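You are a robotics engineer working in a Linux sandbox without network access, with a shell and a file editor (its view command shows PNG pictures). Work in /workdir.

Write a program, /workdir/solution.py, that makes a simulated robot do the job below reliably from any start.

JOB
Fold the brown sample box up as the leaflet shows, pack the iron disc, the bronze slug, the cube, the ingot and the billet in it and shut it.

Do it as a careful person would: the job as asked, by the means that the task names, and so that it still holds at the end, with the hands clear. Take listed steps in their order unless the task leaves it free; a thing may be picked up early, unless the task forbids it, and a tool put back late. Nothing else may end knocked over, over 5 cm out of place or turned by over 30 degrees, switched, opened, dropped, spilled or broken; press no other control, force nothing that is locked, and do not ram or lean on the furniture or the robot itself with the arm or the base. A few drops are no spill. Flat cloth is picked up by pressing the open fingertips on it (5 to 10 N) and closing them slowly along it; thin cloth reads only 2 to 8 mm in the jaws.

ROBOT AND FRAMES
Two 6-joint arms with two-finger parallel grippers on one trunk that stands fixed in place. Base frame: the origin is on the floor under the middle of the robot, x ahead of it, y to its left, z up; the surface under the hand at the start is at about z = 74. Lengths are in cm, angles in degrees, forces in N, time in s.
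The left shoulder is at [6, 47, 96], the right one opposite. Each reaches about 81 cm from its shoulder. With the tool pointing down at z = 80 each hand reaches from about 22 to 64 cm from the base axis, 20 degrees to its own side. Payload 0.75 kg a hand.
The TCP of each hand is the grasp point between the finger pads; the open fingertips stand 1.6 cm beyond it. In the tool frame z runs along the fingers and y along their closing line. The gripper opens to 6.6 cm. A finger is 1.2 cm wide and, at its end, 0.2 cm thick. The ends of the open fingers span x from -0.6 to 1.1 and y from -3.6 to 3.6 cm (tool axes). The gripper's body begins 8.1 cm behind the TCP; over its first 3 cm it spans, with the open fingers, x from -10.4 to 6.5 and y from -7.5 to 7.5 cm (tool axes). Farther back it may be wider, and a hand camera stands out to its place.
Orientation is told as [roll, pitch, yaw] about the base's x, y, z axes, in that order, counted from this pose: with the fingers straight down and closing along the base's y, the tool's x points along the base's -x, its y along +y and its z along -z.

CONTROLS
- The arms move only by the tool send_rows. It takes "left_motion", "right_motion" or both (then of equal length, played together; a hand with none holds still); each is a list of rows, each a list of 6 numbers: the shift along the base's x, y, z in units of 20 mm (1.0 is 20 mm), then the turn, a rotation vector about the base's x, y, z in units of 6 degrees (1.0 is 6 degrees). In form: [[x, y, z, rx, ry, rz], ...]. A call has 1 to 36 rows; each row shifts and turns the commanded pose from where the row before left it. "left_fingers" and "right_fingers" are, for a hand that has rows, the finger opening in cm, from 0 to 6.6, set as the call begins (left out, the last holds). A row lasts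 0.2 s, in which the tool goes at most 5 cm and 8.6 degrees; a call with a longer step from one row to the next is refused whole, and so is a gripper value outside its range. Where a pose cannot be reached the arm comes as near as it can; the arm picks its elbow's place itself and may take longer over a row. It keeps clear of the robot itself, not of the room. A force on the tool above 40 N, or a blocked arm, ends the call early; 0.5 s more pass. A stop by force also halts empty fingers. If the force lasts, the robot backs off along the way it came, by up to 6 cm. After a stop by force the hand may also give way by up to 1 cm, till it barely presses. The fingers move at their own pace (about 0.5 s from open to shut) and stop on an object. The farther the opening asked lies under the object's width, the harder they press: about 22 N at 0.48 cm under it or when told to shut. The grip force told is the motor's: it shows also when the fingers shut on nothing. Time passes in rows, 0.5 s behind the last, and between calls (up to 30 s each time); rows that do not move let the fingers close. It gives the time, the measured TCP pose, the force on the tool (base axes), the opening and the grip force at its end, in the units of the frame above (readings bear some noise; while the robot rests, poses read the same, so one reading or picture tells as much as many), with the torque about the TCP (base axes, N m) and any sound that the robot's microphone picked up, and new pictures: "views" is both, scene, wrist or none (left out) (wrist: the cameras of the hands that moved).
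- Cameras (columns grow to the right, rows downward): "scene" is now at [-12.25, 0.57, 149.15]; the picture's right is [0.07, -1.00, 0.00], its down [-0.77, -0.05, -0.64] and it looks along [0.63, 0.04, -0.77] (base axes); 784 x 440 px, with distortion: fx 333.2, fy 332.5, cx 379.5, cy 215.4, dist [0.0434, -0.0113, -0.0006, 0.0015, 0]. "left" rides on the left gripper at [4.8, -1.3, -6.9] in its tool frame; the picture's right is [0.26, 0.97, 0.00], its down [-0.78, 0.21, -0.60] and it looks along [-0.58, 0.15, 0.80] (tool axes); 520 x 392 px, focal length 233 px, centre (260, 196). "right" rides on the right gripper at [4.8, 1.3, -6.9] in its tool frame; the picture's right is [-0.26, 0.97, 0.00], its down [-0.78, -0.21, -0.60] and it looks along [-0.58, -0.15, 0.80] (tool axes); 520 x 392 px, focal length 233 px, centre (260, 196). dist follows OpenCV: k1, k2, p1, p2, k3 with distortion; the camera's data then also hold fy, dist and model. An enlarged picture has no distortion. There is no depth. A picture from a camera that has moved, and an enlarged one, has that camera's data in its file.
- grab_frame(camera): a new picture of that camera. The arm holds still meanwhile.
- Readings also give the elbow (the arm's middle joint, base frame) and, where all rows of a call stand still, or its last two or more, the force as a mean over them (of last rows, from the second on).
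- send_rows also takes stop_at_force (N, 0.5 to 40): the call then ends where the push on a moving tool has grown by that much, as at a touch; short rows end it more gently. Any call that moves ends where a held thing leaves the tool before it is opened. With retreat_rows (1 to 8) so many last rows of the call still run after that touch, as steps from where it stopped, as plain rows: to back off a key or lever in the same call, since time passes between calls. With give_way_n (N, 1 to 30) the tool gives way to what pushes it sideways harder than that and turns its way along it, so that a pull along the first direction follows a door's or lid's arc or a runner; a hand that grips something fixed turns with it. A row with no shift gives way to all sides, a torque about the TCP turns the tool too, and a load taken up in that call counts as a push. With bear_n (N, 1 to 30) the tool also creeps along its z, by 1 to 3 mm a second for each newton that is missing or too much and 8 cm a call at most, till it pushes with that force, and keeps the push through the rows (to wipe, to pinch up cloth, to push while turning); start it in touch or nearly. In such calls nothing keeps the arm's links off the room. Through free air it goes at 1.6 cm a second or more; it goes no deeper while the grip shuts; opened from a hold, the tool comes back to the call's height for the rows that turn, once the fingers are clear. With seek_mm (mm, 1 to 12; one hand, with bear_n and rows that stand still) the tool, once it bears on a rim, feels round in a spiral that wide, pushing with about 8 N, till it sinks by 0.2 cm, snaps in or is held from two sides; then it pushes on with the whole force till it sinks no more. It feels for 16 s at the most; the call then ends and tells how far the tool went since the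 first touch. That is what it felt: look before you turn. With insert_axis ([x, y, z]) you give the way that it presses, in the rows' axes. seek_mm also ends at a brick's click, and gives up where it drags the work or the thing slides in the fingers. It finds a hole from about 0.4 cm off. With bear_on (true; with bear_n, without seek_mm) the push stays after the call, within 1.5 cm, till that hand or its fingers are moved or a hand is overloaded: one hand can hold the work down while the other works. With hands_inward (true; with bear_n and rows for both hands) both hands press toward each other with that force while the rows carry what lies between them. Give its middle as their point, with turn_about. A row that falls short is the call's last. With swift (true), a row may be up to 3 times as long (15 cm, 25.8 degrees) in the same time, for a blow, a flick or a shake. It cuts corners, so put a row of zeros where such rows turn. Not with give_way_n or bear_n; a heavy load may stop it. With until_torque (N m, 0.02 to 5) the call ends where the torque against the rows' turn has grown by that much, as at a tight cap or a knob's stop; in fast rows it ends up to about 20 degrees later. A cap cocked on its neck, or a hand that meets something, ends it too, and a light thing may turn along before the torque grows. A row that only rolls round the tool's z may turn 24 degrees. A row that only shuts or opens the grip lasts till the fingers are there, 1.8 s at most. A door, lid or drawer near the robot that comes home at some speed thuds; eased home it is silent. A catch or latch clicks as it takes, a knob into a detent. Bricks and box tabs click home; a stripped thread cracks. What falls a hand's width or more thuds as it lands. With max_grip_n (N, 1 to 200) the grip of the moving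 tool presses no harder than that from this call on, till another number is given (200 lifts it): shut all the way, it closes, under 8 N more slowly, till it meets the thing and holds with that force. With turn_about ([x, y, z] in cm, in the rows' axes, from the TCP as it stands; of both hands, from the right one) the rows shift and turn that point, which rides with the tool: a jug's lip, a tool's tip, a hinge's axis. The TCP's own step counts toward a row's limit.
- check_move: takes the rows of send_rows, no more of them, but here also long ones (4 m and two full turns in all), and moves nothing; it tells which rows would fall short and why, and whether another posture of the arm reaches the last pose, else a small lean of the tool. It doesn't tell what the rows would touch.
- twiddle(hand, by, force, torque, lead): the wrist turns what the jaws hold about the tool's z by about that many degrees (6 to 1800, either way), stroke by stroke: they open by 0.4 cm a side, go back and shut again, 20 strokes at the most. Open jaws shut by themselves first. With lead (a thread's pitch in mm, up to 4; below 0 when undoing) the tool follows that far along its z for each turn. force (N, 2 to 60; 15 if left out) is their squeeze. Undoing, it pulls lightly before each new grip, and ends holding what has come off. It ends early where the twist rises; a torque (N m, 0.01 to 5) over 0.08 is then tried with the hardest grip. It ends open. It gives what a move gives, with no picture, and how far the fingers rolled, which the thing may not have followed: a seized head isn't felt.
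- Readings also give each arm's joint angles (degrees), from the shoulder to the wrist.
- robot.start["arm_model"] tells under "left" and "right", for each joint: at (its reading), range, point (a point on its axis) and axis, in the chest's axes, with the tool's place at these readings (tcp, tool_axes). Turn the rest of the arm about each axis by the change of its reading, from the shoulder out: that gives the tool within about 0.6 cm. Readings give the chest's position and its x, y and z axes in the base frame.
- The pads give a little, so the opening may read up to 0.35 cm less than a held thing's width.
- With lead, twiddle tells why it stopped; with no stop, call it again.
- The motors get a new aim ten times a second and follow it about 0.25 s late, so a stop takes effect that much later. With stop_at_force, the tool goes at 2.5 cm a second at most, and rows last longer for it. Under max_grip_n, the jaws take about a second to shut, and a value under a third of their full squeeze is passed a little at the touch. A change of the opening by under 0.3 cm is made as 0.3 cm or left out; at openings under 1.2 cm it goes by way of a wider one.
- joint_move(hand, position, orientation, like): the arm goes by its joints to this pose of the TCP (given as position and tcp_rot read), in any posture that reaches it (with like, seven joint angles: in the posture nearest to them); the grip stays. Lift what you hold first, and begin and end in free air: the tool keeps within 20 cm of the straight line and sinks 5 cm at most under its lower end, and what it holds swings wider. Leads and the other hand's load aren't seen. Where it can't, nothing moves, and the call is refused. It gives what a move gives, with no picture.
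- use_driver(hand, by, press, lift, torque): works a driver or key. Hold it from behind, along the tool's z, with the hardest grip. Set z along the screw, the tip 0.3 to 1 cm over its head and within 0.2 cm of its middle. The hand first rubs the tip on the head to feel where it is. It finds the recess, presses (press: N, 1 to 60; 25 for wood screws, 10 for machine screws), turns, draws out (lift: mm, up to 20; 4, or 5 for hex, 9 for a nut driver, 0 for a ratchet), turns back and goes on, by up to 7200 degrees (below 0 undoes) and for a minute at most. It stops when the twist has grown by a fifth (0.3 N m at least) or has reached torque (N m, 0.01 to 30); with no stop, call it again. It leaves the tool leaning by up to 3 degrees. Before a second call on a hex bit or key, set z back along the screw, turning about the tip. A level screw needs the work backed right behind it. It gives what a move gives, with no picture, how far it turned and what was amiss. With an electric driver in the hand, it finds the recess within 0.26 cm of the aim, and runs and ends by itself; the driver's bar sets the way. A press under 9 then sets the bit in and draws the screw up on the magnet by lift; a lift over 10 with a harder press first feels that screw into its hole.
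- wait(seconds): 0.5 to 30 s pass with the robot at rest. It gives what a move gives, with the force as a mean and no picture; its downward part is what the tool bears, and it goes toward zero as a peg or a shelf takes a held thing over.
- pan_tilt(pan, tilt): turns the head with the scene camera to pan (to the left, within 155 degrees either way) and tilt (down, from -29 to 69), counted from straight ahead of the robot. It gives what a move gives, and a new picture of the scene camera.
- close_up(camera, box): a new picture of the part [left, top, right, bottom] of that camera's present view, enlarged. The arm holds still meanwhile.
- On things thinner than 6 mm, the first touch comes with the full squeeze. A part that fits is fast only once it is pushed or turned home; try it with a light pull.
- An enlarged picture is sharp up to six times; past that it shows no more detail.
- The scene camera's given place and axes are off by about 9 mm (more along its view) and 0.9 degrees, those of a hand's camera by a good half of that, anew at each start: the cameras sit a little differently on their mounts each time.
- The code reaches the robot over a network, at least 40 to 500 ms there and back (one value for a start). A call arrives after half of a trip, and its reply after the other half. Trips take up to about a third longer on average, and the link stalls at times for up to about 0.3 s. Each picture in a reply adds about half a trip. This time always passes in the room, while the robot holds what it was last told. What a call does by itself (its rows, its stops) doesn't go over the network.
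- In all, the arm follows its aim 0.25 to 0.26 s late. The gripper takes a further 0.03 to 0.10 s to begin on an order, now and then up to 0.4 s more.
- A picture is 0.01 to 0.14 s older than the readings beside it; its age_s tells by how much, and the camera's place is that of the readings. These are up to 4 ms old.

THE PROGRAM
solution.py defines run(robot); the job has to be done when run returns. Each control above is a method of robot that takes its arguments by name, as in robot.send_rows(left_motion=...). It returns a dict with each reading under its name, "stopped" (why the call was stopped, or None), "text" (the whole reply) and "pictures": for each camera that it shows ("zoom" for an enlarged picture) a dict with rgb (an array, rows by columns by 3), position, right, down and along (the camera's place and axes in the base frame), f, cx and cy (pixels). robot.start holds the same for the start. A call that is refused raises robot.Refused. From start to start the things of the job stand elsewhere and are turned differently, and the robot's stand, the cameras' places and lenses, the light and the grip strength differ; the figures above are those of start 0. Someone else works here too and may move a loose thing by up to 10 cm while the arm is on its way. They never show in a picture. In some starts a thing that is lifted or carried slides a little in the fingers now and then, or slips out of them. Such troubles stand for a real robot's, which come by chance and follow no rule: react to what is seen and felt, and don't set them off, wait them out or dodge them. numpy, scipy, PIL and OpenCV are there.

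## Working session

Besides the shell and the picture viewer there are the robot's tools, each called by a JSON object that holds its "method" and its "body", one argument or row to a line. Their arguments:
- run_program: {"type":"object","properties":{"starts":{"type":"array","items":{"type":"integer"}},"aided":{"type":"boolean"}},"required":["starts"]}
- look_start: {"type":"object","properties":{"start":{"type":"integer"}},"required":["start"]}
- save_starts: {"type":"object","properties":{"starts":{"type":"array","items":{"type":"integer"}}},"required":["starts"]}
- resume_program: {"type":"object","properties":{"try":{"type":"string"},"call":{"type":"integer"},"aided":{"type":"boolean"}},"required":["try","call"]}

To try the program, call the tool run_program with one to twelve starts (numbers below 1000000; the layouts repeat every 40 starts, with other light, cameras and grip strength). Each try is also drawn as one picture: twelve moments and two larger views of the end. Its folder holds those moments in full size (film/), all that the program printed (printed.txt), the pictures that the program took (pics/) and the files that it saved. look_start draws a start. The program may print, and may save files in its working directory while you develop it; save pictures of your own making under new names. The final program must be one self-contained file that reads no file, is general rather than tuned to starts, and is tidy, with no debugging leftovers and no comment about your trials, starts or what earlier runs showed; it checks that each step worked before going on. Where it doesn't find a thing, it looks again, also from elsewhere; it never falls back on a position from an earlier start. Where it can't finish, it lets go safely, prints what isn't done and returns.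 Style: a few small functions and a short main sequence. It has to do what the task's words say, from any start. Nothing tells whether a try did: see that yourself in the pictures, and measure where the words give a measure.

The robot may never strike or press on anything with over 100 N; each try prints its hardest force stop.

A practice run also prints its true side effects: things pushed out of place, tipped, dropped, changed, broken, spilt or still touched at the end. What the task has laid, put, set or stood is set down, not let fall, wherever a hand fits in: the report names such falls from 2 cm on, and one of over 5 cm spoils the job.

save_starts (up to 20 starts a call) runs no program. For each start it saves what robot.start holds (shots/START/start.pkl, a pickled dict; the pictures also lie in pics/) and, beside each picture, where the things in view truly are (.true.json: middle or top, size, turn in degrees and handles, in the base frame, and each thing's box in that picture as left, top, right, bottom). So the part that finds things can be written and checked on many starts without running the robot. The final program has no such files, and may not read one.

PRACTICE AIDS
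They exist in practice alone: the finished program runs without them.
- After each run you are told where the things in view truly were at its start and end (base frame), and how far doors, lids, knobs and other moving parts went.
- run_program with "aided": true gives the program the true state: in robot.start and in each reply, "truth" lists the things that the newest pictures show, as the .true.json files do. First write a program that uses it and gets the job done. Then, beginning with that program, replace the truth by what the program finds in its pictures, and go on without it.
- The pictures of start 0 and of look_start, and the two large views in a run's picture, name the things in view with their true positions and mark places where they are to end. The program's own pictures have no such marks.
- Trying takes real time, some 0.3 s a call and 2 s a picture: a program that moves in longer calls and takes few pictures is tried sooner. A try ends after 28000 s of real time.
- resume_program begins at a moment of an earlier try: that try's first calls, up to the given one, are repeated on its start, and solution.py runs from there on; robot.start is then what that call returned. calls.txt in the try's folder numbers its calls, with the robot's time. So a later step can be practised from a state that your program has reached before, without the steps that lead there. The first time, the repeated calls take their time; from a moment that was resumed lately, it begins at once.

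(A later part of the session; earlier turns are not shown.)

```bash
cd /workdir && cat src/p3*.py src/p4*.py
```

```text
# ---------------------------------------------------------------- pictures

BOARD = np.array([(-8, -12), (8, -12), (8, 12), (-8, 12)])


class Picture:
    def __init__(self, data, camera=None):
        self.rgb = cv2.GaussianBlur(data['rgb'].astype(np.float32), (0, 0), .8) + 4
        self.f, self.centre = data['f'], np.array([data['cx'], data['cy']])
        turned = Rotation.from_matrix(np.column_stack([data['right'], data['down'], data['along']]))
        self.camera = pose(data['position'], turned.as_matrix()) if camera is None else camera

    def project(self, points, camera=None):
        local = apply(inv(self.camera if camera is None else camera), points)
        return self.centre + self.f * local[..., :2] / np.maximum(local[..., 2:], 1e-3)

    def pixels_per_cm(self, point):
        return self.f / ((point - self.camera[:3, 3]) @ self.camera[:3, 2])

    def mask(self, outlines):
        mask = np.zeros(self.rgb.shape[:2], np.uint8)
        for uv in outlines:
            cv2.fillConvexPoly(mask, cv2.convexHull(np.int32(np.clip(uv, -1e4, 1e4) * 16)), 1, shift=4)
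        return mask

    def cover(self, evidence, outlines):
        mask = self.mask(outlines)
        return cv2.mean(evidence, mask)[0] * cv2.countNonZero(mask)


def sample(image, uv):
    return cv2.remap(image, np.float32(uv), None, cv2.INTER_LINEAR)


def ground(xs, ys, z):
    return np.stack(np.meshgrid(xs, ys, [z], indexing='ij'), -1)[:, :, 0]


def tint(rgb):
    return np.log(rgb[..., ::2] / rgb[..., 1:2])


class Eye:
    """The scene camera, with the colours that this light gives to the deck, the table and the card."""

    def __init__(self, g):
        self.g = g
        self.whole = Picture(g.call('pan_tilt', pan=0, tilt=52)['pictures']['scene'])
        pic = self.overview()
        colours = lambda *area: sample(pic.rgb, pic.project(ground(*area))).reshape(-1, 3)
        self.grey = np.median(tint(colours(np.arange(9, 16), np.arange(-20, 20), DECK_TOP)), 0)
        work = colours(np.arange(29, 56, .5), np.arange(-55, 36, .5), TABLE)
        hue = tint(work) - self.grey
        green = hue[:, 0] < np.percentile(hue[:, 0], 15) / 2
        self.light = np.median(work[green, 1])
        pale = ~green & (work[:, 1] > self.light)
        self.unmix = inv([np.median(hue[pale], 0), np.median(hue[green], 0)])

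    def photo(self, points, margin=0):
        """A close-up that shows these points, with a margin in cm."""
        uv, pad = self.whole.project(points), margin * self.whole.pixels_per_cm(points.mean(0))
        box = np.clip([uv.min(0) - pad, uv.max(0) + pad], 0, self.whole.rgb.shape[1::-1])
        reply = self.g.call('close_up', camera='scene', box=box.astype(int).ravel().tolist())
        return Picture(reply['pictures']['zoom'], self.whole.camera)

    def overview(self):
        return self.photo(ground([14, 80], [-64, 48], TABLE).reshape(-1, 3))

    def warmth(self, pic):
        """+1 where the picture is brown like the card or the board, -1 on the table, 0 on the arms and the rest."""
        card, table = np.float32((tint(pic.rgb) - self.grey) @ self.unmix).transpose(2, 0, 1)
        coloured = np.clip((np.maximum(card, 0) + np.maximum(table, 0) - .45) * 4, 0, 1)
        lit = np.clip(pic.rgb[..., 1] / self.light * 10 - 2.5, 0, 1)
        return np.float32(np.clip(1.5 * (card - table), -1, 1) * coloured * lit)

    def over_table(self, pic):
        """1 where the table lies behind the picture's pixels, 0 before the leaflet and other clutter."""
        first, mask = self.table
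        zoom = pic.f / first.f
        return cv2.warpAffine(mask, np.c_[zoom * np.eye(2), pic.centre - zoom * first.centre], pic.rgb.shape[1::-1])


def maximise(score, mean, spread, rounds=20, size=24):
    """Evolution strategy; score takes one column for each candidate."""
    covariance = np.diag(np.square(spread, dtype=float))
    for _ in range(rounds):
        steps = rng.multivariate_normal(np.zeros(len(mean)), covariance, size // 2)
        steps = np.vstack([steps, -steps])
        best = steps[np.argsort(-score((mean + steps).T))[:size // 4]]
        mean, covariance = mean + best.mean(0), .4 * covariance + .6 * best.T @ best / len(best)
    return mean


def search(pic, evidence, outlines, xs, ys, z, yaws):
    """The x, y and yaw at which a flat shape, and a rim of background round it, best fit the evidence."""
    view, step = sample(evidence, pic.project(ground(xs, ys, z))), xs[1] - xs[0]
    half = int(max(np.linalg.norm(outline, axis=1).max() for outline in outlines) / step) + 4
    best = -np.inf,
    for yaw in yaws:
        shape = np.zeros((2 * half + 1,) * 2, np.float32)
        for outline in outlines:
            corners = (outline @ rot(Z, yaw)[:2, :2].T / step + half)[:, ::-1]
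            cv2.fillConvexPoly(shape, np.int32(corners * 16), 1, shift=4)
        scores = cv2.filter2D(view, -1, 2 * shape - cv2.dilate(shape, np.ones((7, 7))), borderType=cv2.BORDER_CONSTANT)
        i, j = np.unravel_index(scores.argmax(), scores.shape)
        best = max(best, (scores[i, j] / shape.sum(), xs[i], ys[j], yaw))
    return best[0], np.array(best[1:])


def fit_solid(pic, evidence, solid, z, guess, spread):
    def score(poses):
        return np.array([pic.cover(evidence, [uv]) for uv in pic.project(apply(flat(*poses, z), solid))])
    return maximise(score, guess, spread)


def kernel(size):
    return cv2.getStructuringElement(cv2.MORPH_ELLIPSE, (int(size) // 2 * 2 + 1,) * 2)


def shade(g, pic, pale):
    """Evidence for the flat blank, which is paler than the table, or for the board, which is darker."""
    warmth = g.eye.warmth(pic)
    if g.box and not pale:
        warmth[pic.mask(pic.project(apply(frames(g.box)[name], solid)) for name, solid in SOLIDS) > 0] = 0
    return np.where((pic.rgb[..., 1] > g.eye.light) == pale, warmth, -np.abs(warmth))


def find(g, pale, outlines, z, turns):
    """Search the whole table for a flat thing."""
    pic = g.eye.overview()
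    fit, where = search(pic, shade(g, pic, pale), outlines, np.arange(15, 74, .7), np.arange(-68, 50, .7), z, turns)
    if fit < .3:
        raise Trouble('the ' + ('blank' if pale else 'board') + ' is not to be seen')
    return pic, where


def see_board(g):
    _, guess = find(g, False, [BOARD], TABLE + 1, range(0, 180, 5))
    solid = prism(BOARD, 1)
    pic = g.eye.photo(apply(flat(*guess), solid), 3)
    g.board = flat(*fit_solid(pic, shade(g, pic, False), solid, TABLE, guess, (.5, .5, 3)))
    return g.board


def survey(g):
    """Find the board, the flat blank, the free table top and the leaflet's nearest edge."""
    see_board(g)
    pic, guess = find(g, True, [np.array(outline) for _, outline in PARTS], TABLE, range(0, 360, 4))
    g.box = dict(zip(('x', 'y', 'yaw'), guess), **dict.fromkeys(HINGES, 0))
    things = pic.mask([pic.project(apply(floor(g), solid)) for _, solid in SOLIDS] + [board_outline(g, pic)])
    free = cv2.dilate(things, kernel(9)) | (g.eye.warmth(pic) < -.2)
    free = np.float32(cv2.erode(cv2.morphologyEx(free, cv2.MORPH_CLOSE, kernel(9)), kernel(3)))
    g.eye.table = pic, free
    xs = np.arange(50, 75, .5)
    blocked = (sample(free, pic.project(ground(xs, np.arange(-45, 5), TABLE))) < .5).sum(1) > 1
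    g.leaflet_x = xs[blocked].min(initial=75)
    look(g)


def floor(g):
    return flat(g.box['x'], g.box['y'], g.box['yaw'])


def board_outline(g, pic):
    return pic.project(apply(g.board, prism(BOARD * 1.04, 2.5)))


def dashes_along(red, deg, scale):
    """How much darker than their neighbours along one direction the pixels are: cut edges show the card's flutes."""
    line, way = np.zeros((21, 21), np.uint8), rot(Z, deg)[:2, 0]
    cv2.line(line, *[np.int32(np.round(10 + k * .3 * scale * way)).tolist() for k in (1, -1)], 1)
    dark = np.minimum(1 - red / cv2.morphologyEx(red, cv2.MORPH_CLOSE, line), .3)
    return cv2.GaussianBlur(cv2.filter2D(dark, -1, line / line.sum()), (0, 0), .06 * scale)


class BoxView:
    """A close-up of the box, and how well a pose and a set of fold angles explain it."""

    def __init__(self, g, pic):
        self.pic, self.scale = pic, pic.pixels_per_cm(floor(g)[:3, 3])
        warmth = g.eye.warmth(pic)
        self.outline = warmth * g.eye.over_table(pic) * (1 - pic.mask([board_outline(g, pic)]))
        on_card = cv2.dilate(np.maximum(warmth, 0), kernel(.5 * self.scale))
        dashes = np.array([dashes_along(pic.rgb[..., 0], deg, self.scale) for deg in range(0, 180, 30)])
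        self.dashes = np.vstack((dashes - np.median(dashes[:, warmth > .5]) - .01) * on_card)

    def outlines(self, F):
        return zip(*[self.pic.project(apply(F[name], solid)) for name, solid in SOLIDS])

    def cut_faces(self, F):
        """Where the cut edges lie in the stack of dash pictures, and how squarely each is seen, if at all."""
        points, normals, owners = CUTS
        T, eye = np.stack([F[name] for name in PANELS], 1), self.pic.camera[:3, 3]
        owner = T[:, owners]
        P, out, along = ((owner[..., :3, :3] @ v[..., None])[..., 0] for v in (points, normals, np.cross(Z, normals)))
        P += owner[..., :3, 3]
        seen = np.maximum(out @ unit(eye - P[0].mean(0)), 0)
        for i, back in enumerate(inv(T).swapaxes(0, 1)):
            start = apply(back, P)
            ray = apply(back, [eye]) - start
            t = (CARD / 2 - start[..., 2:]) / ray[..., 2:]
            seen[(t[..., 0] > .003) & (panel_at(start + t * ray) == i)] = 0
        uv, height = self.pic.project(P), len(self.outline)
        du, dv = (self.pic.project(P + .1 * along) - uv).transpose(2, 0, 1)
        uv[..., 1] = np.clip(uv[..., 1], 0, height - 1) + height * (np.round(np.arctan2(dv, du) * 6 / np.pi) % 6)
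        return uv, seen

    def score(self, box):
        F = frames(dict(zip(box, np.broadcast_arrays([0], *box.values())[1:])))
        uv, seen = self.cut_faces(F)
        area = np.array([self.pic.cover(self.outline, outlines) for outlines in self.outlines(F)]) / self.scale ** 2
        return area + 10 * (sample(self.dashes, uv) * seen).sum(1)

    def refine(self, box, spreads, **effort):
        best = maximise(lambda values: self.score({**box, **dict(zip(spreads, values))}),
                        np.array([box[k] for k in spreads]), list(spreads.values()), **effort)
        return {**box, **dict(zip(spreads, best))}

    def fit(self, box, ranges, spread):
        box = self.refine(box, dict(x=spread, y=spread, yaw=2.5 * spread), rounds=12 if ranges else 18)
        for name in 2 * list(ranges):
            angles = np.arange(ranges[name][0], ranges[name][-1], 1.5)
            box[name] = angles[self.score({**box, name: angles}).argmax()]
        return self.refine(box, dict(x=.1, y=.1, yaw=.3, **dict.fromkeys(ranges, 1.5)), rounds=16) if ranges else box

    def misfit(self, box):
        """Square cm of table inside the box's outline and of card outside it."""
        F = {name: T[None] for name, T in frames(box).items()}
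        wrong = self.outline * (1 - 2 * np.float32(self.pic.mask(next(self.outlines(F))))) > .5
        return cv2.erode(np.uint8(wrong), kernel(.25 * self.scale)).sum() / self.scale ** 2


def look(g, ranges={}):
    """Measure where the box is, and the named folds, given as (least, likely, most); search wider if it was moved."""
    likely = {name: angles[1] for name, angles in ranges.items() if angles[1] != g.box[name]}
    for attempt in range(3):
        if attempt:
            g.box = BoxView(g, g.eye.photo(box_points(g.box), 15)).fit(g.box, {}, 6)
        guesses = [g.box] + [{**g.box, **likely}] * bool(likely)
        view = BoxView(g, g.eye.photo(np.vstack([box_points(guess) for guess in guesses]), 3))
        box = max((view.fit(guess, ranges, .7) for guess in guesses), key=view.score)
        if view.misfit(box) < 25 * (1 + attempt):
            g.box = box
            return floor(g)
    raise Trouble('the box is not to be seen')


# The top's length and width, the height, whether round, the top's colour (two tints, brightness), the place in the box.
Sample = namedtuple('Sample', 'length width height round colour place')
SAMPLES = {'iron disc': Sample(3.8, 3.8, 1.8, True, (-.02, -.03, .08), (-3.4, 2.9)),
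           'bronze slug': Sample(3.2, 3.2, 1.8, True, (.18, -.88, .1), (3.6, 2.9)),
           'cube': Sample(2.2, 2.2, 2.1, False, (.12, -.18, -.7), (0, -2.7)),
           'ingot': Sample(4.5, 2.35, 1.8, False, (.02, -.1, .25), (-4.6, -2.7)),
           'billet': Sample(4.2, 1.8, 1.8, False, (.62, -.6, -.38), (4.4, -2.7))}


def top_rim(name, inset=0):
    """Points round the top of a sample whose length lies along x, and the way the rim faces at each."""
    kind = SAMPLES[name]
    half = np.array([kind.length, kind.width]) / 2 - inset
    if kind.round:
        rim = [(a, half[0], 0) for a in range(0, 360, 3)]
    else:
        rim = [(90 * i, half[i % 2], t) for i in range(4) for t in np.arange(.15 - half[1 - i % 2], half[1 - i % 2] - .1, .1)]
    return np.array([rot(Z, a) @ (d, t, kind.height) for a, d, t in rim]), np.array(rim)[:, 0]


def mean_round(image, points, yaw, weights=1):
    """At each pixel of a view with 10 pixels to the cm, the weighted mean over the points turned by yaw."""
    ring = np.zeros((61, 61), np.float32)
    np.add.at(ring, tuple(np.int32((points @ rot(Z, yaw).T)[:, :2].T * 10 + 30.5)), weights)
    return cv2.filter2D(np.float32(image), -1, ring / len(points))


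def match_sample(g, pic, name, xs, ys):
    """The best fit of a sample's top, by its edges and its colour: how good it is, where, and how turned."""
    kind = SAMPLES[name]
    uv = pic.project(ground(xs, ys, TABLE + 1 + kind.height))
    view = cv2.GaussianBlur(sample(pic.rgb, uv), (0, 0), .6) + 1
    detail = np.log(view) - cv2.GaussianBlur(np.log(view), (0, 0), 4)
    slope = cv2.Sobel(detail, -1, 0, 1) + 1j * cv2.Sobel(detail, -1, 1, 0)
    edges = (slope ** 2).sum(2) / ((abs(slope) ** 2).sum(2) + .3)
    miss = (np.dstack([tint(view) - g.eye.grey, np.log(view[..., 1] / g.eye.light)]) - kind.colour)
    miss /= (.14, .18, .3) + np.abs(kind.colour) * (.2, .1, .1)
    alike = np.exp(-.5 * (miss ** 2).sum(2))
    alike *= sample(np.maximum(g.eye.over_table(pic), pic.mask([board_outline(g, pic)])), uv)
    (rim, facing), (inner, _) = top_rim(name), top_rim(name, .3)
    best = -np.inf,
    for yaw in [0] if kind.round else range(0, 90 if kind.length == kind.width else 180, 5):
        way = np.exp(2j * np.radians(facing + yaw))
        fits = mean_round(edges.real, rim, yaw, way.real) + mean_round(edges.imag, rim, yaw, way.imag)
        fits *= mean_round(alike, inner, yaw)
        i, j = np.unravel_index(fits.argmax(), fits.shape)
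        best = max(best, (fits[i, j], xs[i], ys[j], yaw))
    return best


def within(T, point, half):
    return (abs(apply(inv(T), point)[:2]) < half).all()


def see_sample(g, name):
    """The pose of a sample's foot.  Looks where it was last, then over the board, then farther round."""
    board, box = apply(g.board, prism(BOARD, 1)), apply(floor(g), prism(BOARD * (1.1, .7), 3))
    areas = [(board, 2), (box, 2), (board, 13), (box, 13)]
    if name in g.samples:
        areas.insert(0, (apply(g.samples[name], top_rim(name)[0]), 4))
    for points, margin in areas:
        pic = g.eye.photo(points, margin + 2)
        xs, ys = (np.arange(v.min() - margin, v.max() + margin, .1) for v in points.T[:2])
        fit, x, y, yaw = match_sample(g, pic, name, xs, ys)
        if fit > .45:
            top = np.array([x, y, TABLE + 1 + SAMPLES[name].height])
            ray = (top - pic.camera[:3, 3]) / (pic.camera[2, 3] - top[2])
            drop = 0 if within(g.board, top, BOARD[2]) else 1 - CARD * within(floor(g), top + ray, (9, 8))
            g.samples[name] = flat(*(top + drop * ray)[:2], yaw, TABLE + 1 - drop)
            return g.samples[name]
    raise Trouble(f'the {name} is not to be seen')


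# ---------------------------------------------------------------- calibration on the flat blank

def rim_pixels(pic, camera):
    """The blank's rim as a camera (posed in the box's frame) sees it: points, pixels and outward directions."""
    points, normals = RIM[0] + Z * CARD / 2, RIM[1]
    uv = pic.project(points, camera)
    along = pic.project(points + .05 * np.cross(Z, normals), camera) - uv
    inside = (apply(inv(camera), points)[:, 2] > 5) & (uv > 4).all(1) & (uv < np.array(pic.rgb.shape[1::-1]) - 5).all(1)
    out = along[inside, ::-1] * (-1, 1)
    return points[inside], uv[inside], out / np.linalg.norm(out, axis=1, keepdims=True)


def fit_rim(pic, camera, reaches):
    """Move the camera till the rim lies on the picture's edges; gives the hits, the camera and its covariance."""
    dark = np.uint8(pic.rgb.max(2) < .3 * np.percentile(pic.rgb[..., 1], 90))
    hidden = np.float32(cv2.dilate(cv2.morphologyEx(dark, cv2.MORPH_OPEN, kernel(7)), kernel(9)))
    for reach in reaches:
        points, uv, out = rim_pixels(pic, camera)
        if len(points) < 40:
            return 0, camera, None
        offsets = np.arange(-reach, reach + .1, .5)
        lines = uv[:, None] + offsets[:, None] * out[:, None]
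        red = sample(pic.rgb[..., 0], lines)
        drop = np.maximum(red[:, :-2] - red[:, 2:], 0) * (sample(hidden, lines)[:, 1:-1] < .1)
        peak = np.maximum(drop - .6 * drop.max(1, keepdims=True), 0) * (abs(np.arange(drop.shape[1]) - drop.argmax(1)[:, None]) < 4)
        edge = uv + out * (peak @ offsets[1:-1] / (peak.sum(1) + 1e-9) - .3)[:, None]
        found = drop.max(1) > 6

        def errors(v):
            return np.r_[((pic.project(points, camera @ motion(v)) - edge) * out).sum(1)[found], .1 * v]
        fit = least_squares(errors, np.zeros(6), loss='soft_l1' if reach > 8 else 'cauchy', f_scale=reach / 6, max_nfev=12)
        camera = camera @ motion(fit.x)
    return (abs(fit.fun) < .7).sum(), camera, inv(fit.jac.T @ fit.jac + 1e-3 * np.eye(6))


def viewpoints(g, h, n):
    """Postures, as unlike each other as can be, from which the hand's camera sees much of the blank."""
    pic = Picture(g.robot.start['pictures'][h.name])
    mount, Q = inv(Arm(h.name, g.robot.start).told) @ pic.camera, []
    for _ in range(4000):
        x, y, z, toward, tilt, closing = rng.uniform([32, -12, 86, 0, 0, 0], [50, 35, 100, 360, 45, 360])
        T = pose([x, y * h.side, z], lean(toward, tilt, closing))
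        points, uv, _ = rim_pixels(pic, inv(floor(g)) @ T @ mount)
        clear = (uv[:, 1] < 110) | (abs(uv[:, 0] - 260) < 70)
        if (1 / np.linalg.norm(apply(floor(g), points[clear]) - T[:3, 3], axis=1)).sum() > 6.5:
            margin, q = g.margin(h, [T], 6.6)
            if margin > 12 and q[4] > 0:
                Q.append(q)
        if len(Q) == 60:
            break
    chosen = [h.q]
    for _ in range(n if Q else 0):
        chosen.append(max(Q, key=lambda q: np.linalg.norm((q - np.array(chosen)) * (1, 2, 1, 1, 1, .4), axis=1).min()))
    return sorted(chosen[1:], key=lambda q: q[5])


def hand_views(g, h, n):
    """Joint readings, each with the true pose of the hand's camera as the blank shows it."""
    views, B = [], floor(g)
    g.grip(h, 6.6, rows=1)
    for q in viewpoints(g, h, n):
        g.travel(h, q)
        pic = Picture(g.call('grab_frame', camera=h.name)['pictures'][h.name])
        guess = inv(B) @ h.at @ inv(h.told) @ pic.camera
        tries = [fit_rim(pic, guess @ motion([0, 0, 0, *turn, 0]), (24, 12, 6, 3, 3))
                 for turn in ((0, 0), (4, 0), (-4, 0), (0, 4), (0, -4))]
        hits, camera, covariance = max(tries, key=lambda t: t[0])
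        if hits > 80:
            views.append((h, h.q - h.offsets, inv(h.told) @ pic.camera, B @ camera, covariance))
    park(g, h)
    return views if (apart(B, look(g)) < (.2, .5)).all() else []


def calibrate(g):
    """Find the errors of the scene camera's pose, of the joints' zeros and of the hand cameras' mounts."""
    B = floor(g)
    pic = g.eye.photo(box_points(g.box), 3)
    g.eye.whole.camera = B @ fit_rim(pic, inv(B) @ pic.camera, (10, 5, 3, 3))[1]
    arms, views = (g.right, g.left), []
    for h in 3 * arms:
        if sum(view[0] is h for view in views) < 8:
            views += hand_views(g, h, 10)

    def unpack(v, h):
        base, offsets, slip = v[3:].reshape(2, 3, 6)[arms.index(h)]
        return pose(h.shoulder) @ motion(base) @ pose(-h.shoulder), offsets, motion(slip)

    def errors(v):
        found = [v / np.r_[2, 2, 2, 2 * ([.3, .3, .3, .6, .6, .6] + [.5, .5, .5, 3, 3, 3] + [.4, .4, .7, .5, .5, .5])]]
        for h, q, mount, camera, covariance in views:
            base, offsets, slip = unpack(v, h)
            model = base @ inv(h.base) @ h.fk(q + offsets) @ mount @ slip
            miss = between(np.eye(4), inv(flat(*v[:3], 0) @ camera) @ model)
            found.append(np.linalg.solve(np.linalg.cholesky(covariance + np.diag([.05] * 3 + [.1] * 3) ** 2), miss))
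        return np.concatenate(found)
    fit = least_squares(errors, least_squares(errors, np.zeros(39), loss='soft_l1').x, loss='cauchy', f_scale=3)
    for h in arms:
        h.correct(*unpack(fit.x, h)[:2])
    g.eye.whole.camera = flat(*fit.x[:3], 0) @ g.eye.whole.camera
    survey(g)
    return fit, views


def parking(h):
    return pose([26, 44 * h.side, 106], axes(-Z, Y))


def parked(h):
    return (apart(h.at, parking(h)) < (3, 15)).all()


def park(g, h):
    if not parked(h):
        g.approach(h, lambda _: [parking(h)], [None])
```

```bash
cd /workdir && cat src/p5*.py src/p6*.py
```

```text
# ---------------------------------------------------------------- moving things about on the table

FREE = np.zeros(3)


def ensure(g, what, done, act, tries=4):
    """Do a step till the camera shows that it has worked."""
    for _ in range(tries):
        if done():
            return
        g.changing = {}
        try:
            act()
            for h in (g.right, g.left):
                if h.holding is None:
                    park(g, h)
            look(g, g.changing)
        except Trouble as trouble:
            print(f'{what}: {trouble}')
            let_go(g)
            look(g, g.changing)
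    if not done():
        raise Unfinished(what)


def let_go(g):
    """Open the hands, the working one first, and back them out the way their fingers point."""
    for h in sorted((g.right, g.left), key=lambda h: h.holding is not None):
        for _ in range(0 if parked(h) else 2):
            try:
                g.move(h, (h.aim, FREE))
                g.grip(h, min(6.6, h.width + 1.5), max_grip_n=200)
                if h.at[2, 3] < TABLE + 12 or h.at[2, 2] > -.6:
                    g.move(h, shift(h.aim, Z - 4 * h.aim[:3, 2]), step=1)
                    lift(g, h, 6)
                g.jump(h, h.q_aim)
                park(g, h)
                break
            except Trouble as trouble:
                print(f'letting go: {trouble}')


def reach(g, h, path, options, width=5, where=look):
    """Approach for a path(B, option) laid out on a thing at B; gives that path's B, as seen from there, and option."""
    B = where(g)
    for _ in range(3):
        option = g.approach(h, lambda o: path(B, o), options, width)
        before, B = B, where(g)
        if (apart(before, B) < (1, 5)).all():
            return B, option
    raise Trouble('it keeps being moved')


def lift(g, h, height=9):
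    h.holding = None
    g.move(h, (h.aim, FREE), shift(h.aim, Z), step=.5)
    g.move(h, shift(h.aim, (height - 1) * Z))


def land(g, h, T, width, force):
    g.move(h, shift(T, Z), width=width, step=1.5)
    if h.at[2, 3] > T[2, 3] + 1.55:
        raise Trouble('something is under the fingers')
    g.move(h, T, (T, -force * Z), step=.4)


def drag(g, h, A, B, force, friction=.32):
    """Slide what lies under the pressing fingertips from A to B."""
    spot = inv(A) @ h.aim
    push = friction * (force + 5) * unit((B @ spot - A @ spot)[:3, 3]) - force * Z
    n = count(A @ spot, B @ spot, 1, 4)
    g.move(h, (h.aim, push), *[blend(A, B, (i + 1) / n) @ spot for i in range(n)])
    g.move(h, (pose(np.r_[h.at[:2, 3], h.aim[2, 3]], h.at[:3, :3]), -force * Z))


def slide(g, h, where, goal, spots, force, friction):
    """Press on a flat thing at the best of the spots, slide it to the goal and lift the hand."""
    def path(A, spot):
        return [shift(A @ spot, 8 * Z)] + [blend(A, goal, t) @ spot for t in np.linspace(0, 1, 6)]
    A, spot = reach(g, h, path, spots, 6, where)
    land(g, h, A @ spot, 5, force)
    drag(g, h, A, goal, force, friction)
    lift(g, h)
    park(g, h)


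def slide_board(g, goal, names):
    """Slide the board with the fingertips between the samples that lie on it."""
    rims = [apply(inv(g.board) @ see_sample(g, name), top_rim(name)[0]) for name in names]
    toward = inv(g.board)[:3, :3] @ (g.left.shoulder - g.board[:3, 3])
    toward, spots = np.degrees(np.arctan2(toward[1], toward[0])), []
    for x, y, swing, tilt in np.mgrid[-3:4:1, -5:6:1, -60:61:15, 0:31:15].reshape(4, -1).T:
        R = lean(toward + swing, tilt, toward + swing + 90)
        fingers = [(x, y, 1) + R @ (0, k * 3.5, -2) for k in (1, -1)]
        gap = min([np.linalg.norm(rim - f, axis=1).min() for rim in rims for f in fingers], default=9)
        inner = min([np.linalg.norm(rim.mean(0) - f) for rim in rims for f in fingers], default=9)
        if gap > 1.7 and inner > 2.5:
            spots.append((tilt, min(gap, 2.6) - .25 * np.hypot(x, y) - .005 * abs(swing), (x, y, 1), R))
    best = [s for tilt in (0, 15, 30) for s in sorted((s for s in spots if s[0] == tilt), key=lambda s: -s[1])[:4]]
    options = [tip(p, R @ rot(Z, roll)) for _, _, p, R in best for roll in (0, 180)]
    slide(g, g.left, same_board, goal, options, 22, .5)
    g.board = goal
    same_board(g)


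def same_board(g):
    """The board's pose, of its two alike the one nearer to the last."""
    before, now = g.board, see_board(g)
    g.board = now if apart(before, now)[1] < 90 else now @ flat(0, 0, 180, 0)
    return g.board


def make_room(g):
    """Both hands have to reach the box, so the board goes to the left for the time being."""
    def edge():
        return apply(g.board, prism(BOARD, 1))[:, 1].min()

    def act():
        slide_board(g, shift(g.board, (np.clip(g.board[0, 3], 41, 44) - g.board[0, 3], 17.5 - edge(), 0)), SAMPLES)
    ensure(g, 'slide the board aside', lambda: edge() > 16.3 and 38 < g.board[0, 3] < 48, act)


def arrived(g, B):
    g.box.update(x=B[0, 3], y=B[1, 3], yaw=np.degrees(np.arctan2(B[1, 0], B[0, 0])))
    look(g)


def place_blank(g, x, y):
    """Bring the blank before the robot, lid to the right.  A large turn is made on the spot, clear of the leaflet."""
    spots = [tip((11.45 * s, 10.4 * end, CARD), axes(-Z, k * unit((-2.9 * s, 4.4 * end, 0))))
             for end in (1, -1) for s in SIDE for k in (1, -1)]

    def act():
        goal, off = flat(x, y, 180), wrap(180 - g.box['yaw'])
        if abs(off) > 60:
            middle = np.array([min(g.leaflet_x - 27, 42), -22, TABLE])
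            turn = np.clip(off, -60, 60) * (np.linalg.norm(apply(floor(g), 7 * Y) - middle) < 3)
            goal = flat(*middle[:2], g.box['yaw'] + turn) @ pose(-7 * Y)
        slide(g, g.right, look, goal, spots, 22, .32)
        arrived(g, goal)
    ensure(g, 'lay the blank out', lambda: (apart(floor(g), flat(x, y, 180)) < (2, 4)).all(), act, tries=7)


def hold(g, h, y, *places, x=0, width=6, force=20, tilt=25, rolls=(-90, 90)):
    """Press the box down at (x, y) and slide it to the first of the places that the hand will visit with it."""
    goals = [flat(*p, 180) for p in places]

    def path(B, o):
        T = tip(apply(B, (x, y, CARD)), lean(o[0] * h.side, tilt, o[0] * h.side + o[1]))
        return [shift(T, 9 * Z), T] + [goal @ inv(B) @ T for goal in goals]
    if h.holding != (x, y):
        if h.holding is not None:
            lift(g, h)
        B, option = reach(g, h, path, [(toward, roll) for toward in (90, 110, 130) for roll in rolls], width)
        land(g, h, path(B, option)[1], width, force)
        h.holding = x, y
    for _ in range(3):
        if goals and (apart(floor(g), goals[0]) > (.5, 3.5)).any():
            drag(g, h, floor(g), goals[0], force)
            arrived(g, goals[0])


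def release(g, h):
    if h.holding is not None:
        lift(g, h)
    park(g, h)


# ---------------------------------------------------------------- folding

def crease_side(g, s, x):
    """Pinch the back ear from its edge to the slit beside it and tip it up, which takes the side along."""
    h, name, width = g.right, f'{SIDE[s]} side', 3.97
    g.changing = {name: (-4, 20, 42)}
    if abs(g.box['x'] - x) > .6 or abs(wrap(g.box['yaw'] - 180)) > 5 or abs(g.box['y'] + 7) > 3:
        hold(g, g.left, -5, (x, -7), x=1.5, width=5)
    release(g, g.left)

    def P(B, k, u, z, roll):
        return B @ tip((s * u, 9.7, z), rot(-s * Y, roll) @ axes(-Z, k * s * X), k * width / 2)

    def path(B, k):
        return [P(B, k, 14, 8, -7), P(B, k, 14, 0, -7), P(B, k, 12.5, 0, 0), B @ bend(name, 45) @ P(np.eye(4), k, 13, 0, 0)]
    B, k = reach(g, h, path, (s, -s))

    def outer_tip():
        return s * apply(inv(B) @ h.at @ inv(tip(FREE, np.eye(3), k * h.width / 2)), FREE)[0]
    g.move(h, P(B, k, 14, 2.5, -7), width=5)
    g.move(h, P(B, k, 14, 1.5, -7), width=width)
    g.move(h, P(B, k, 14, -.2, -8), P(B, k, 12.6, -.2, -8), step=.35)
    u = outer_tip()
    g.move(h, (P(B, k, u - .3, -.1, 1), -8 * Z), step=.3)
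    g.move(h, *[h.aim] * 3, (P(B, k, u, -.1, .5), -5 * Z), width=0)
    if h.width < 3.5:
        raise Trouble('the ear is not between the fingers')
    B = shift(B, s * (outer_tip() - 13.38) * B[:3, 0])
    pinch = inv(B) @ pose(np.r_[h.at[:2, 3], h.aim[2, 3]], h.aim[:3, :3])
    g.move(h, *[B @ bend(name, a) @ pinch for a in np.linspace(3, 45, 14)])
    g.wait(1)
    g.move(h, *[(B @ bend(name, a) @ pinch, FREE) for a in np.linspace(41, 23, 5)])
    g.grip(h, 4.6, rows=1)
    g.move(h, shift(h.aim, -3 * h.aim[:3, 2]), step=.7)
    lift(g, h, 5)


def raise_side(g, s, x):
    """Get a finger pad under the creased side and sweep it far enough over that it springs back to upright."""
    h, name = g.right, f'{SIDE[s]} side'
    g.changing = {name: (12, 82, 100), f'{SIDE[s]} front ear': (-30, -1, 10), f'{SIDE[s]} back ear': (-30, -1, 10)}
    end = (-3, 1.9) if g.box[name] > 60 else (-2.8, 2.2)
    hold(g, g.left, -5, (x, -7), (37, -7) if s > 0 else (44.5, -7), x=-1.5 * s, width=5)
    way = [(5.3, .4), (4, .45), (3.4, 1.7), (2.3, 2.8), (.1, 3.5), (-1.8, 3.1), (-2.5, 2.5)]

    def P(B, k, u, z):
        return B @ tip((s * (9.15 + u), 4.5, z), rot(X, -14) @ rot(Y, 5 * (s > 0)) @ axes(-Z, k * s * X), k * 3.3)
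    B, k = reach(g, h, lambda B, k: [P(B, k, *w) for w in [(5.3, 9)] + way], (1, -1))
    g.move(h, P(B, k, 5.3, 1.5), width=6.6)
    g.move(h, *[P(B, k, *w) for w in way], (P(B, k, *end), B[:3, :3] @ (-3 * s, 0, -3)), step=.5)
    g.wait(5)
    g.move(h, *[(P(B, k, *w), FREE) for w in way[:-4:-1]], P(B, k, 2, 3.5), step=.5)
    lift(g, h, 7)


def fold_ear(g, h, s, end, top):
    """Swing an ear of an upright side inward with the closed fingertips."""
    side, name = f'{SIDE[s]} side', f"{SIDE[s]} {'front' if end < 0 else 'back'} ear"
    g.changing = {name: (-10, .6 * top - 2, 115), side: (66, g.box[side], 98)}

    def P(B, o, a):
        point = (s * (9.15 + np.interp(a, [0, 90], [1.9, 2.4])), end * 12.02, -.5)
        return tip(apply(B @ bend(side, 84) @ bend(name, a), point), lean(o[0] * h.side, 30, o[1]))
    angles = np.linspace(np.clip(g.box[name], -18, 0) - 35, top, 20)
    B, o = reach(g, h, lambda B, o: [shift(P(B, o, angles[0]), 6 * Z)] + [P(B, o, a) for a in angles[::2]],
                 [(toward, closing) for toward in (105, 90, 75) for closing in (90, -90)], 0)
    g.move(h, P(B, o, angles[0]), width=0, step=1.5)
    g.move(h, *[P(B, o, a) for a in angles])
    g.wait(4)
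    g.move(h, *[P(B, o, a) for a in np.linspace(top, 55, 8)], shift(P(B, o, 55), 7 * Z), step=1.5)


def front_ear(g, s, x):
    release(g, g.left)
    hold(g, g.right, 4, (x, -7), (37, -7), (42, -7))
    fold_ear(g, g.left, s, -1, 132)


def back_ear(g, s):
    hold(g, g.left, -1, (40, 5))
    fold_ear(g, g.right, s, 1, 155)


def crease_wall(g, h, end, place):
    """One hand pins the flat wall; the other takes the box by its near side and rocks it up about the wall's fold."""
    name = 'front wall' if end < 0 else 'back wall'
    g.changing = {name: (0, 17, 50)}
    hold(g, h, -4 * end, place)
    release(g, h)
    hold(g, h.other, 10.3 * end, width=0, force=18, tilt=32, rolls=(0, 180))

    def P(B, k, a, z=1.8):
        return B @ tip(apply(bend(name, -a), (9.15, -2.5 * end, z)), rot(X, (28 - a) * end) @ axes(-Z, k * X))
    B, k = reach(g, h, lambda B, k: [P(B, k, 0, 9)] + [P(B, k, a) for a in np.linspace(0, 45, 5)], (1, -1))
    g.move(h, P(B, k, 0, 5.5), width=5.6)
    g.move(h, P(B, k, 0), step=1)
    g.grip(h, 0, rows=4)
    g.move(h, *[P(B, k, a) for a in np.linspace(0, 45, 12)])
    g.wait(4)
    g.move(h, *[P(B, k, a) for a in np.linspace(45, 20, 5)])
    lift(g, h.other)
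    g.move(h, *[P(B, k, a) for a in np.linspace(20, 0, 5)])
    g.grip(h, 5.6, rows=2)
    lift(g, h, 8)


def brace(g):
    """The right hand holds the floor down with one finger and the near side upright with the other."""
    h = g.right

    def P(B, k, z):
        return B @ tip((8.6, 5, z), rot(X, -28) @ axes(-Z, k * X))
    if h.holding != 'brace':
        B, k = reach(g, h, lambda B, k: [P(B, k, 9), P(B, k, CARD)], (1, -1))
        g.move(h, P(B, k, 6), width=6.6)
        land(g, h, P(B, k, CARD), 6.6, 18)
        g.move(h, *[shift(h.aim, -1.2 * B[:3, 0])] * 4, width=0, max_grip_n=7, step=.3)
        h.holding = 'brace'


def at_wall(B, k, u, z, tilt=0, width=0):
    """The tool pose that has the inner fingertip u outside the front wall's fold and z over the table."""
    return B @ tip((0, -8.16 - u, z), rot(X, tilt) @ axes(-Z, -k * Y), -k * width / 2)


def latch(g, h, B, k):
    """Squeeze the two layers of the front wall together, then press their top till the tabs click into the slots."""
    def P(*place):
        return at_wall(B, k, *place)
    outward = -B[:3, 1]
    g.move(h, (P(-.5, 1.4), FREE))
    g.grip(h, 2.8, rows=2)
    g.move(h, P(-1.1, 1.2), (P(-1.1, .2), -5 * Z), step=.4)
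    g.move(h, (P(-1.1, .3), FREE))
    g.grip(h, 0, rows=5)
    for u, force in ((-.9, 5), (-.6, 10), (-.4, 14), (-.3, 18)):
        if h.width > 1.1:
            g.move(h, *[(P(u, .4), force * outward)] * 3, step=.3)
    g.move(h, (P(-.5, .4), FREE), width=1.5)
    g.move(h, P(-.5, 1.5), step=.3)
    g.move(h, *[(P(-.4, 1.5), 8 * outward)] * 5, width=0)
    g.move(h, *[(P(-.4, .9), 8 * outward - 18 * Z)] * 3, step=.15)
    g.move(h, (P(-.4, 1.3), FREE))
    g.grip(h, 5, rows=2)
    lift(g, h)
    g.move(h, P(-1.8, 7, 35), width=0)
    g.move(h, P(-1.8, 4, 35), step=.4)
    g.move(h, *[(P(-1.8, 3.8, 35), -20 * Z)] * 6)
    lift(g, h)


def roll_over(g):
    """Lift the front wall and roll its end over the ears; one that is bent already is stood up with the outer finger."""
    h, g.clicks = g.left, 0
    names = 'front wall', 'wall top', 'inner wall', 'left front ear', 'right front ear', 'left side', 'right side'
    g.changing = dict.fromkeys(names[:3], (0, 89, 110))
    if (apart(floor(g), flat(42, -7, 180)) > (1.2, 6)).any():
        hold(g, g.right, 4, (42, -7))
        lift(g, g.right)
    brace(g)
    if 'wall top' in g.felt:
        first, then, up = 3.3, 3.3, [(4, 5.9, 50), (-1.7, 5.9, 50)]
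        over = [(-2.5, 4.8, 25), (-2.8, 3.4, 10)]
    else:
        first, then, up = 0, 5, [(10.6, 1.4, 30), (9, 1.5, 30), (7.9, 3.6, 30), (6, 5.8, 30), (3.2, 7.2, 25), (2.2, 7.3, 20)]
        over = [(0, 7.8, 18), (-1.6, 7.3, 15), (-2.6, 6.3, 12), (-3, 4.8, 8), (-2.9, 3.4, 5)]

    def path(B, k):
        start = at_wall(B, k, *up[0], first)
        return [shift(start, 6 * Z)] + [at_wall(B, k, *w, first) for w in up] + [at_wall(B, k, -2.8, 1.2, 0, then)]
    B, k = reach(g, h, path, (1, -1))
    g.move(h, shift(path(B, k)[1], 1.6 * Z), width=first)
    g.move(h, *path(B, k)[1:-1], step=.7)
    g.felt.add('wall top')
    over += [(-2.8, 2.2, 3), (-2.8, 1.4, 0)]
    g.move(h, *[(at_wall(B, k, *w, then), -3 * Z * (w[1] < 7)) for w in over], width=then, step=.5)
    latch(g, h, B, k)
    if g.clicks:
        g.felt.add('inner wall')
        g.box.update(dict.fromkeys(names, 89.5))
        g.changing = {}
    g.move(g.right, (g.right.aim, FREE))
    g.grip(g.right, 6.6, rows=2, max_grip_n=200)
    lift(g, g.right)


def lid_slope(g):
    """The angle at which the lid's far end is seen from the back wall's fold."""
    return g.box['back wall'] + .77 * g.box['lid']


def raise_lid(g):
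    """Take the lid by its flap and swing it up; it sinks back to where its wings and flap can be reached."""
    h, g.changing = g.right, {'back wall': (0, 34, 96)}
    hold(g, g.left, 2, (38, 5), (43.5, 5))
    start = lid_slope(g)

    def P(B, k, a, y=28.5, pitch=0):
        return B @ bend('back wall', a) @ tip((0, y, CARD / 2), rot(X, pitch) @ axes(-Y, k * Z))
    B, k = reach(g, h, lambda B, k: [shift(P(B, k, start, 33, 15), 5 * Z), P(B, k, start, 33, 15),
                                     P(B, k, start, 28.5, 15), P(B, k, 45), P(B, k, 92)], (1, -1))
    g.move(h, P(B, k, start, 33, 15), width=5)
    g.move(h, P(B, k, start, 29, 15), P(B, k, start + 10, 28.5, 5), P(B, k, start + 15), step=1)
    g.grip(h, 0)
    g.move(h, *[P(B, k, a) for a in np.linspace(start + 15, 92, 14)])
    g.wait(4)
    g.move(h, *[P(B, k, a) for a in np.linspace(90, 55, 8)])
    g.grip(h, 4)
    g.move(h, P(B, k, 55, 34))


def tilting(g):
    return {'back wall': (g.box['back wall'] - 16, g.box['back wall'], g.box['back wall'] + 17)}


def see_lid(g):
    look(g, tilting(g))
    return frames(g.box)['lid']


def crease_wing(g, s):
    """Clamp a wing of the raised lid and roll it inward."""
    h, name = g.right, f'{SIDE[s]} wing'
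    g.changing = {**tilting(g), name: (-5, 52, 65)}
    hold(g, g.left, 2, (41.2 + 2.3 * s, 5))
    start = g.box[name]

    def P(F, k, a, y=23.2):
        return F @ bend(name, a) @ tip((s * 11, y, CARD / 2), rot(Z, -s * 10) @ axes(-Y, k * Z))
    F, k = reach(g, h, lambda F, k: [P(F, k, start, 31)] + [P(F, k, a) for a in np.linspace(start, 105, 6)], (1, -1), where=see_lid)
    g.move(h, P(F, k, start, 29), width=4)
    g.move(h, P(F, k, start), step=1)
    g.grip(h, 0)
    g.move(h, *[P(F, k, a) for a in np.linspace(start, 105, 16)])
    g.wait(4)
    g.move(h, *[P(F, k, a) for a in np.linspace(105, 55, 8)])
    g.grip(h, 2)
    g.move(h, P(F, k, 55, 32))


def hem_wing(g, s):
    """Slide the half open jaws over a creased wing and squeeze it flat on the lid; it springs back to square."""
    h, name = g.right, f'{SIDE[s]} wing'
    g.changing = {**tilting(g), name: (20, 98, 110)}
    hold(g, g.left, 2, (41.2 + 2.3 * s, 5))
    wide, narrow = [(3, 25, -1.9, 3.6), (-.4, 25, -1.9, 3.6)], [(-.4, 25, -.9), (-1.1, 15), (-1.8, 5), (-1.9, 0)]

    def P(F, k, u, roll, z=-.5, width=2.6, y=23):
        return F @ tip((s * (8.8 + u), y, z), rot(Y, s * roll) @ axes(-Y, k * Z), -k * width / 2)
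    F, k = reach(g, h, lambda F, k: [P(F, k, *wide[0], 31)] + [P(F, k, *w) for w in wide + narrow], (1, -1), where=see_lid)
    g.move(h, P(F, k, *wide[0], 29), width=3.6)
    g.move(h, *[P(F, k, *w) for w in wide], step=.7)
    g.move(h, *[P(F, k, *w) for w in narrow], width=2.6, step=.3)
    g.grip(h, 0)
    if .15 < h.width < 1:
        g.felt.add(name)
    g.wait(1.5 if h.width < .6 else 4)
    g.grip(h, 6.6)
    g.move(h, P(F, k, -1.9, 0, y=34))


def crease_flap(g, top=105):
    """Bend the flap part of the way only: its spring against the front wall is what keeps the lid shut."""
    h = g.right
    g.changing = {**tilting(g), 'flap': (0, 56, 110)}
    hold(g, g.left, -3, (42.5, 5), (37, 7))
    start = g.box['flap']

    def P(F, k, a, y=28.4):
        give = bend('back wall', -12 * min(a - start, 90) / 90)
        return F @ give @ bend('flap', a) @ tip((0, y, CARD / 2), axes(-Y, k * Z))
    F, k = reach(g, h, lambda F, k: [P(F, k, start, 34)] + [P(F, k, a) for a in np.linspace(start, top, 6)], (1, -1), where=see_lid)
    g.move(h, P(F, k, start, 33), width=3)
    g.move(h, P(F, k, start), step=1)
    g.grip(h, 0)
    g.move(h, *[P(F, k, a) for a in np.linspace(start, top, 16)])
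    g.wait(1)
    g.move(h, *[P(F, k, a) for a in np.linspace(top, 58, 8)])
    g.grip(h, 2)
    g.move(h, P(F, k, 58, 34))


def fold(g):
    def step(what, name, least, act, *arguments):
        ensure(g, what, lambda: g.box[name] >= least, lambda: act(g, *arguments))
    for s, x in ((-1, 38), (1, 44.5)):
        step(f'crease the {SIDE[s]} side', f'{SIDE[s]} side', 11, crease_side, s, x)
        step(f'raise the {SIDE[s]} side', f'{SIDE[s]} side', 76, raise_side, s, x)
    for s, x in ((-1, 37), (1, 42)):
        step(f'fold the {SIDE[s]} front ear in', f'{SIDE[s]} front ear', 62, front_ear, s, x)
    step('crease the front wall', 'front wall', 9, crease_wall, g.right, -1, (42, -7))
    ensure(g, 'roll the front wall over', lambda: 'inner wall' in g.felt, lambda: roll_over(g))
    for s in (-1, 1):
        step(f'fold the {SIDE[s]} back ear in', f'{SIDE[s]} back ear', 85, back_ear, s)
    step('crease the back wall', 'back wall', 9, crease_wall, g.left, 1, (40, 5))
    step('raise the back wall', 'back wall', 26, raise_lid)
    for s in (1, -1):
        name = f'{SIDE[s]} wing'
        step(f'crease the {name}', name, 25, crease_wing, s)
        ensure(g, f'fold the {name}', lambda: name in g.felt and g.box[name] > 86, lambda: hem_wing(g, s))
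    step('fold the flap', 'flap', 42, crease_flap)
```

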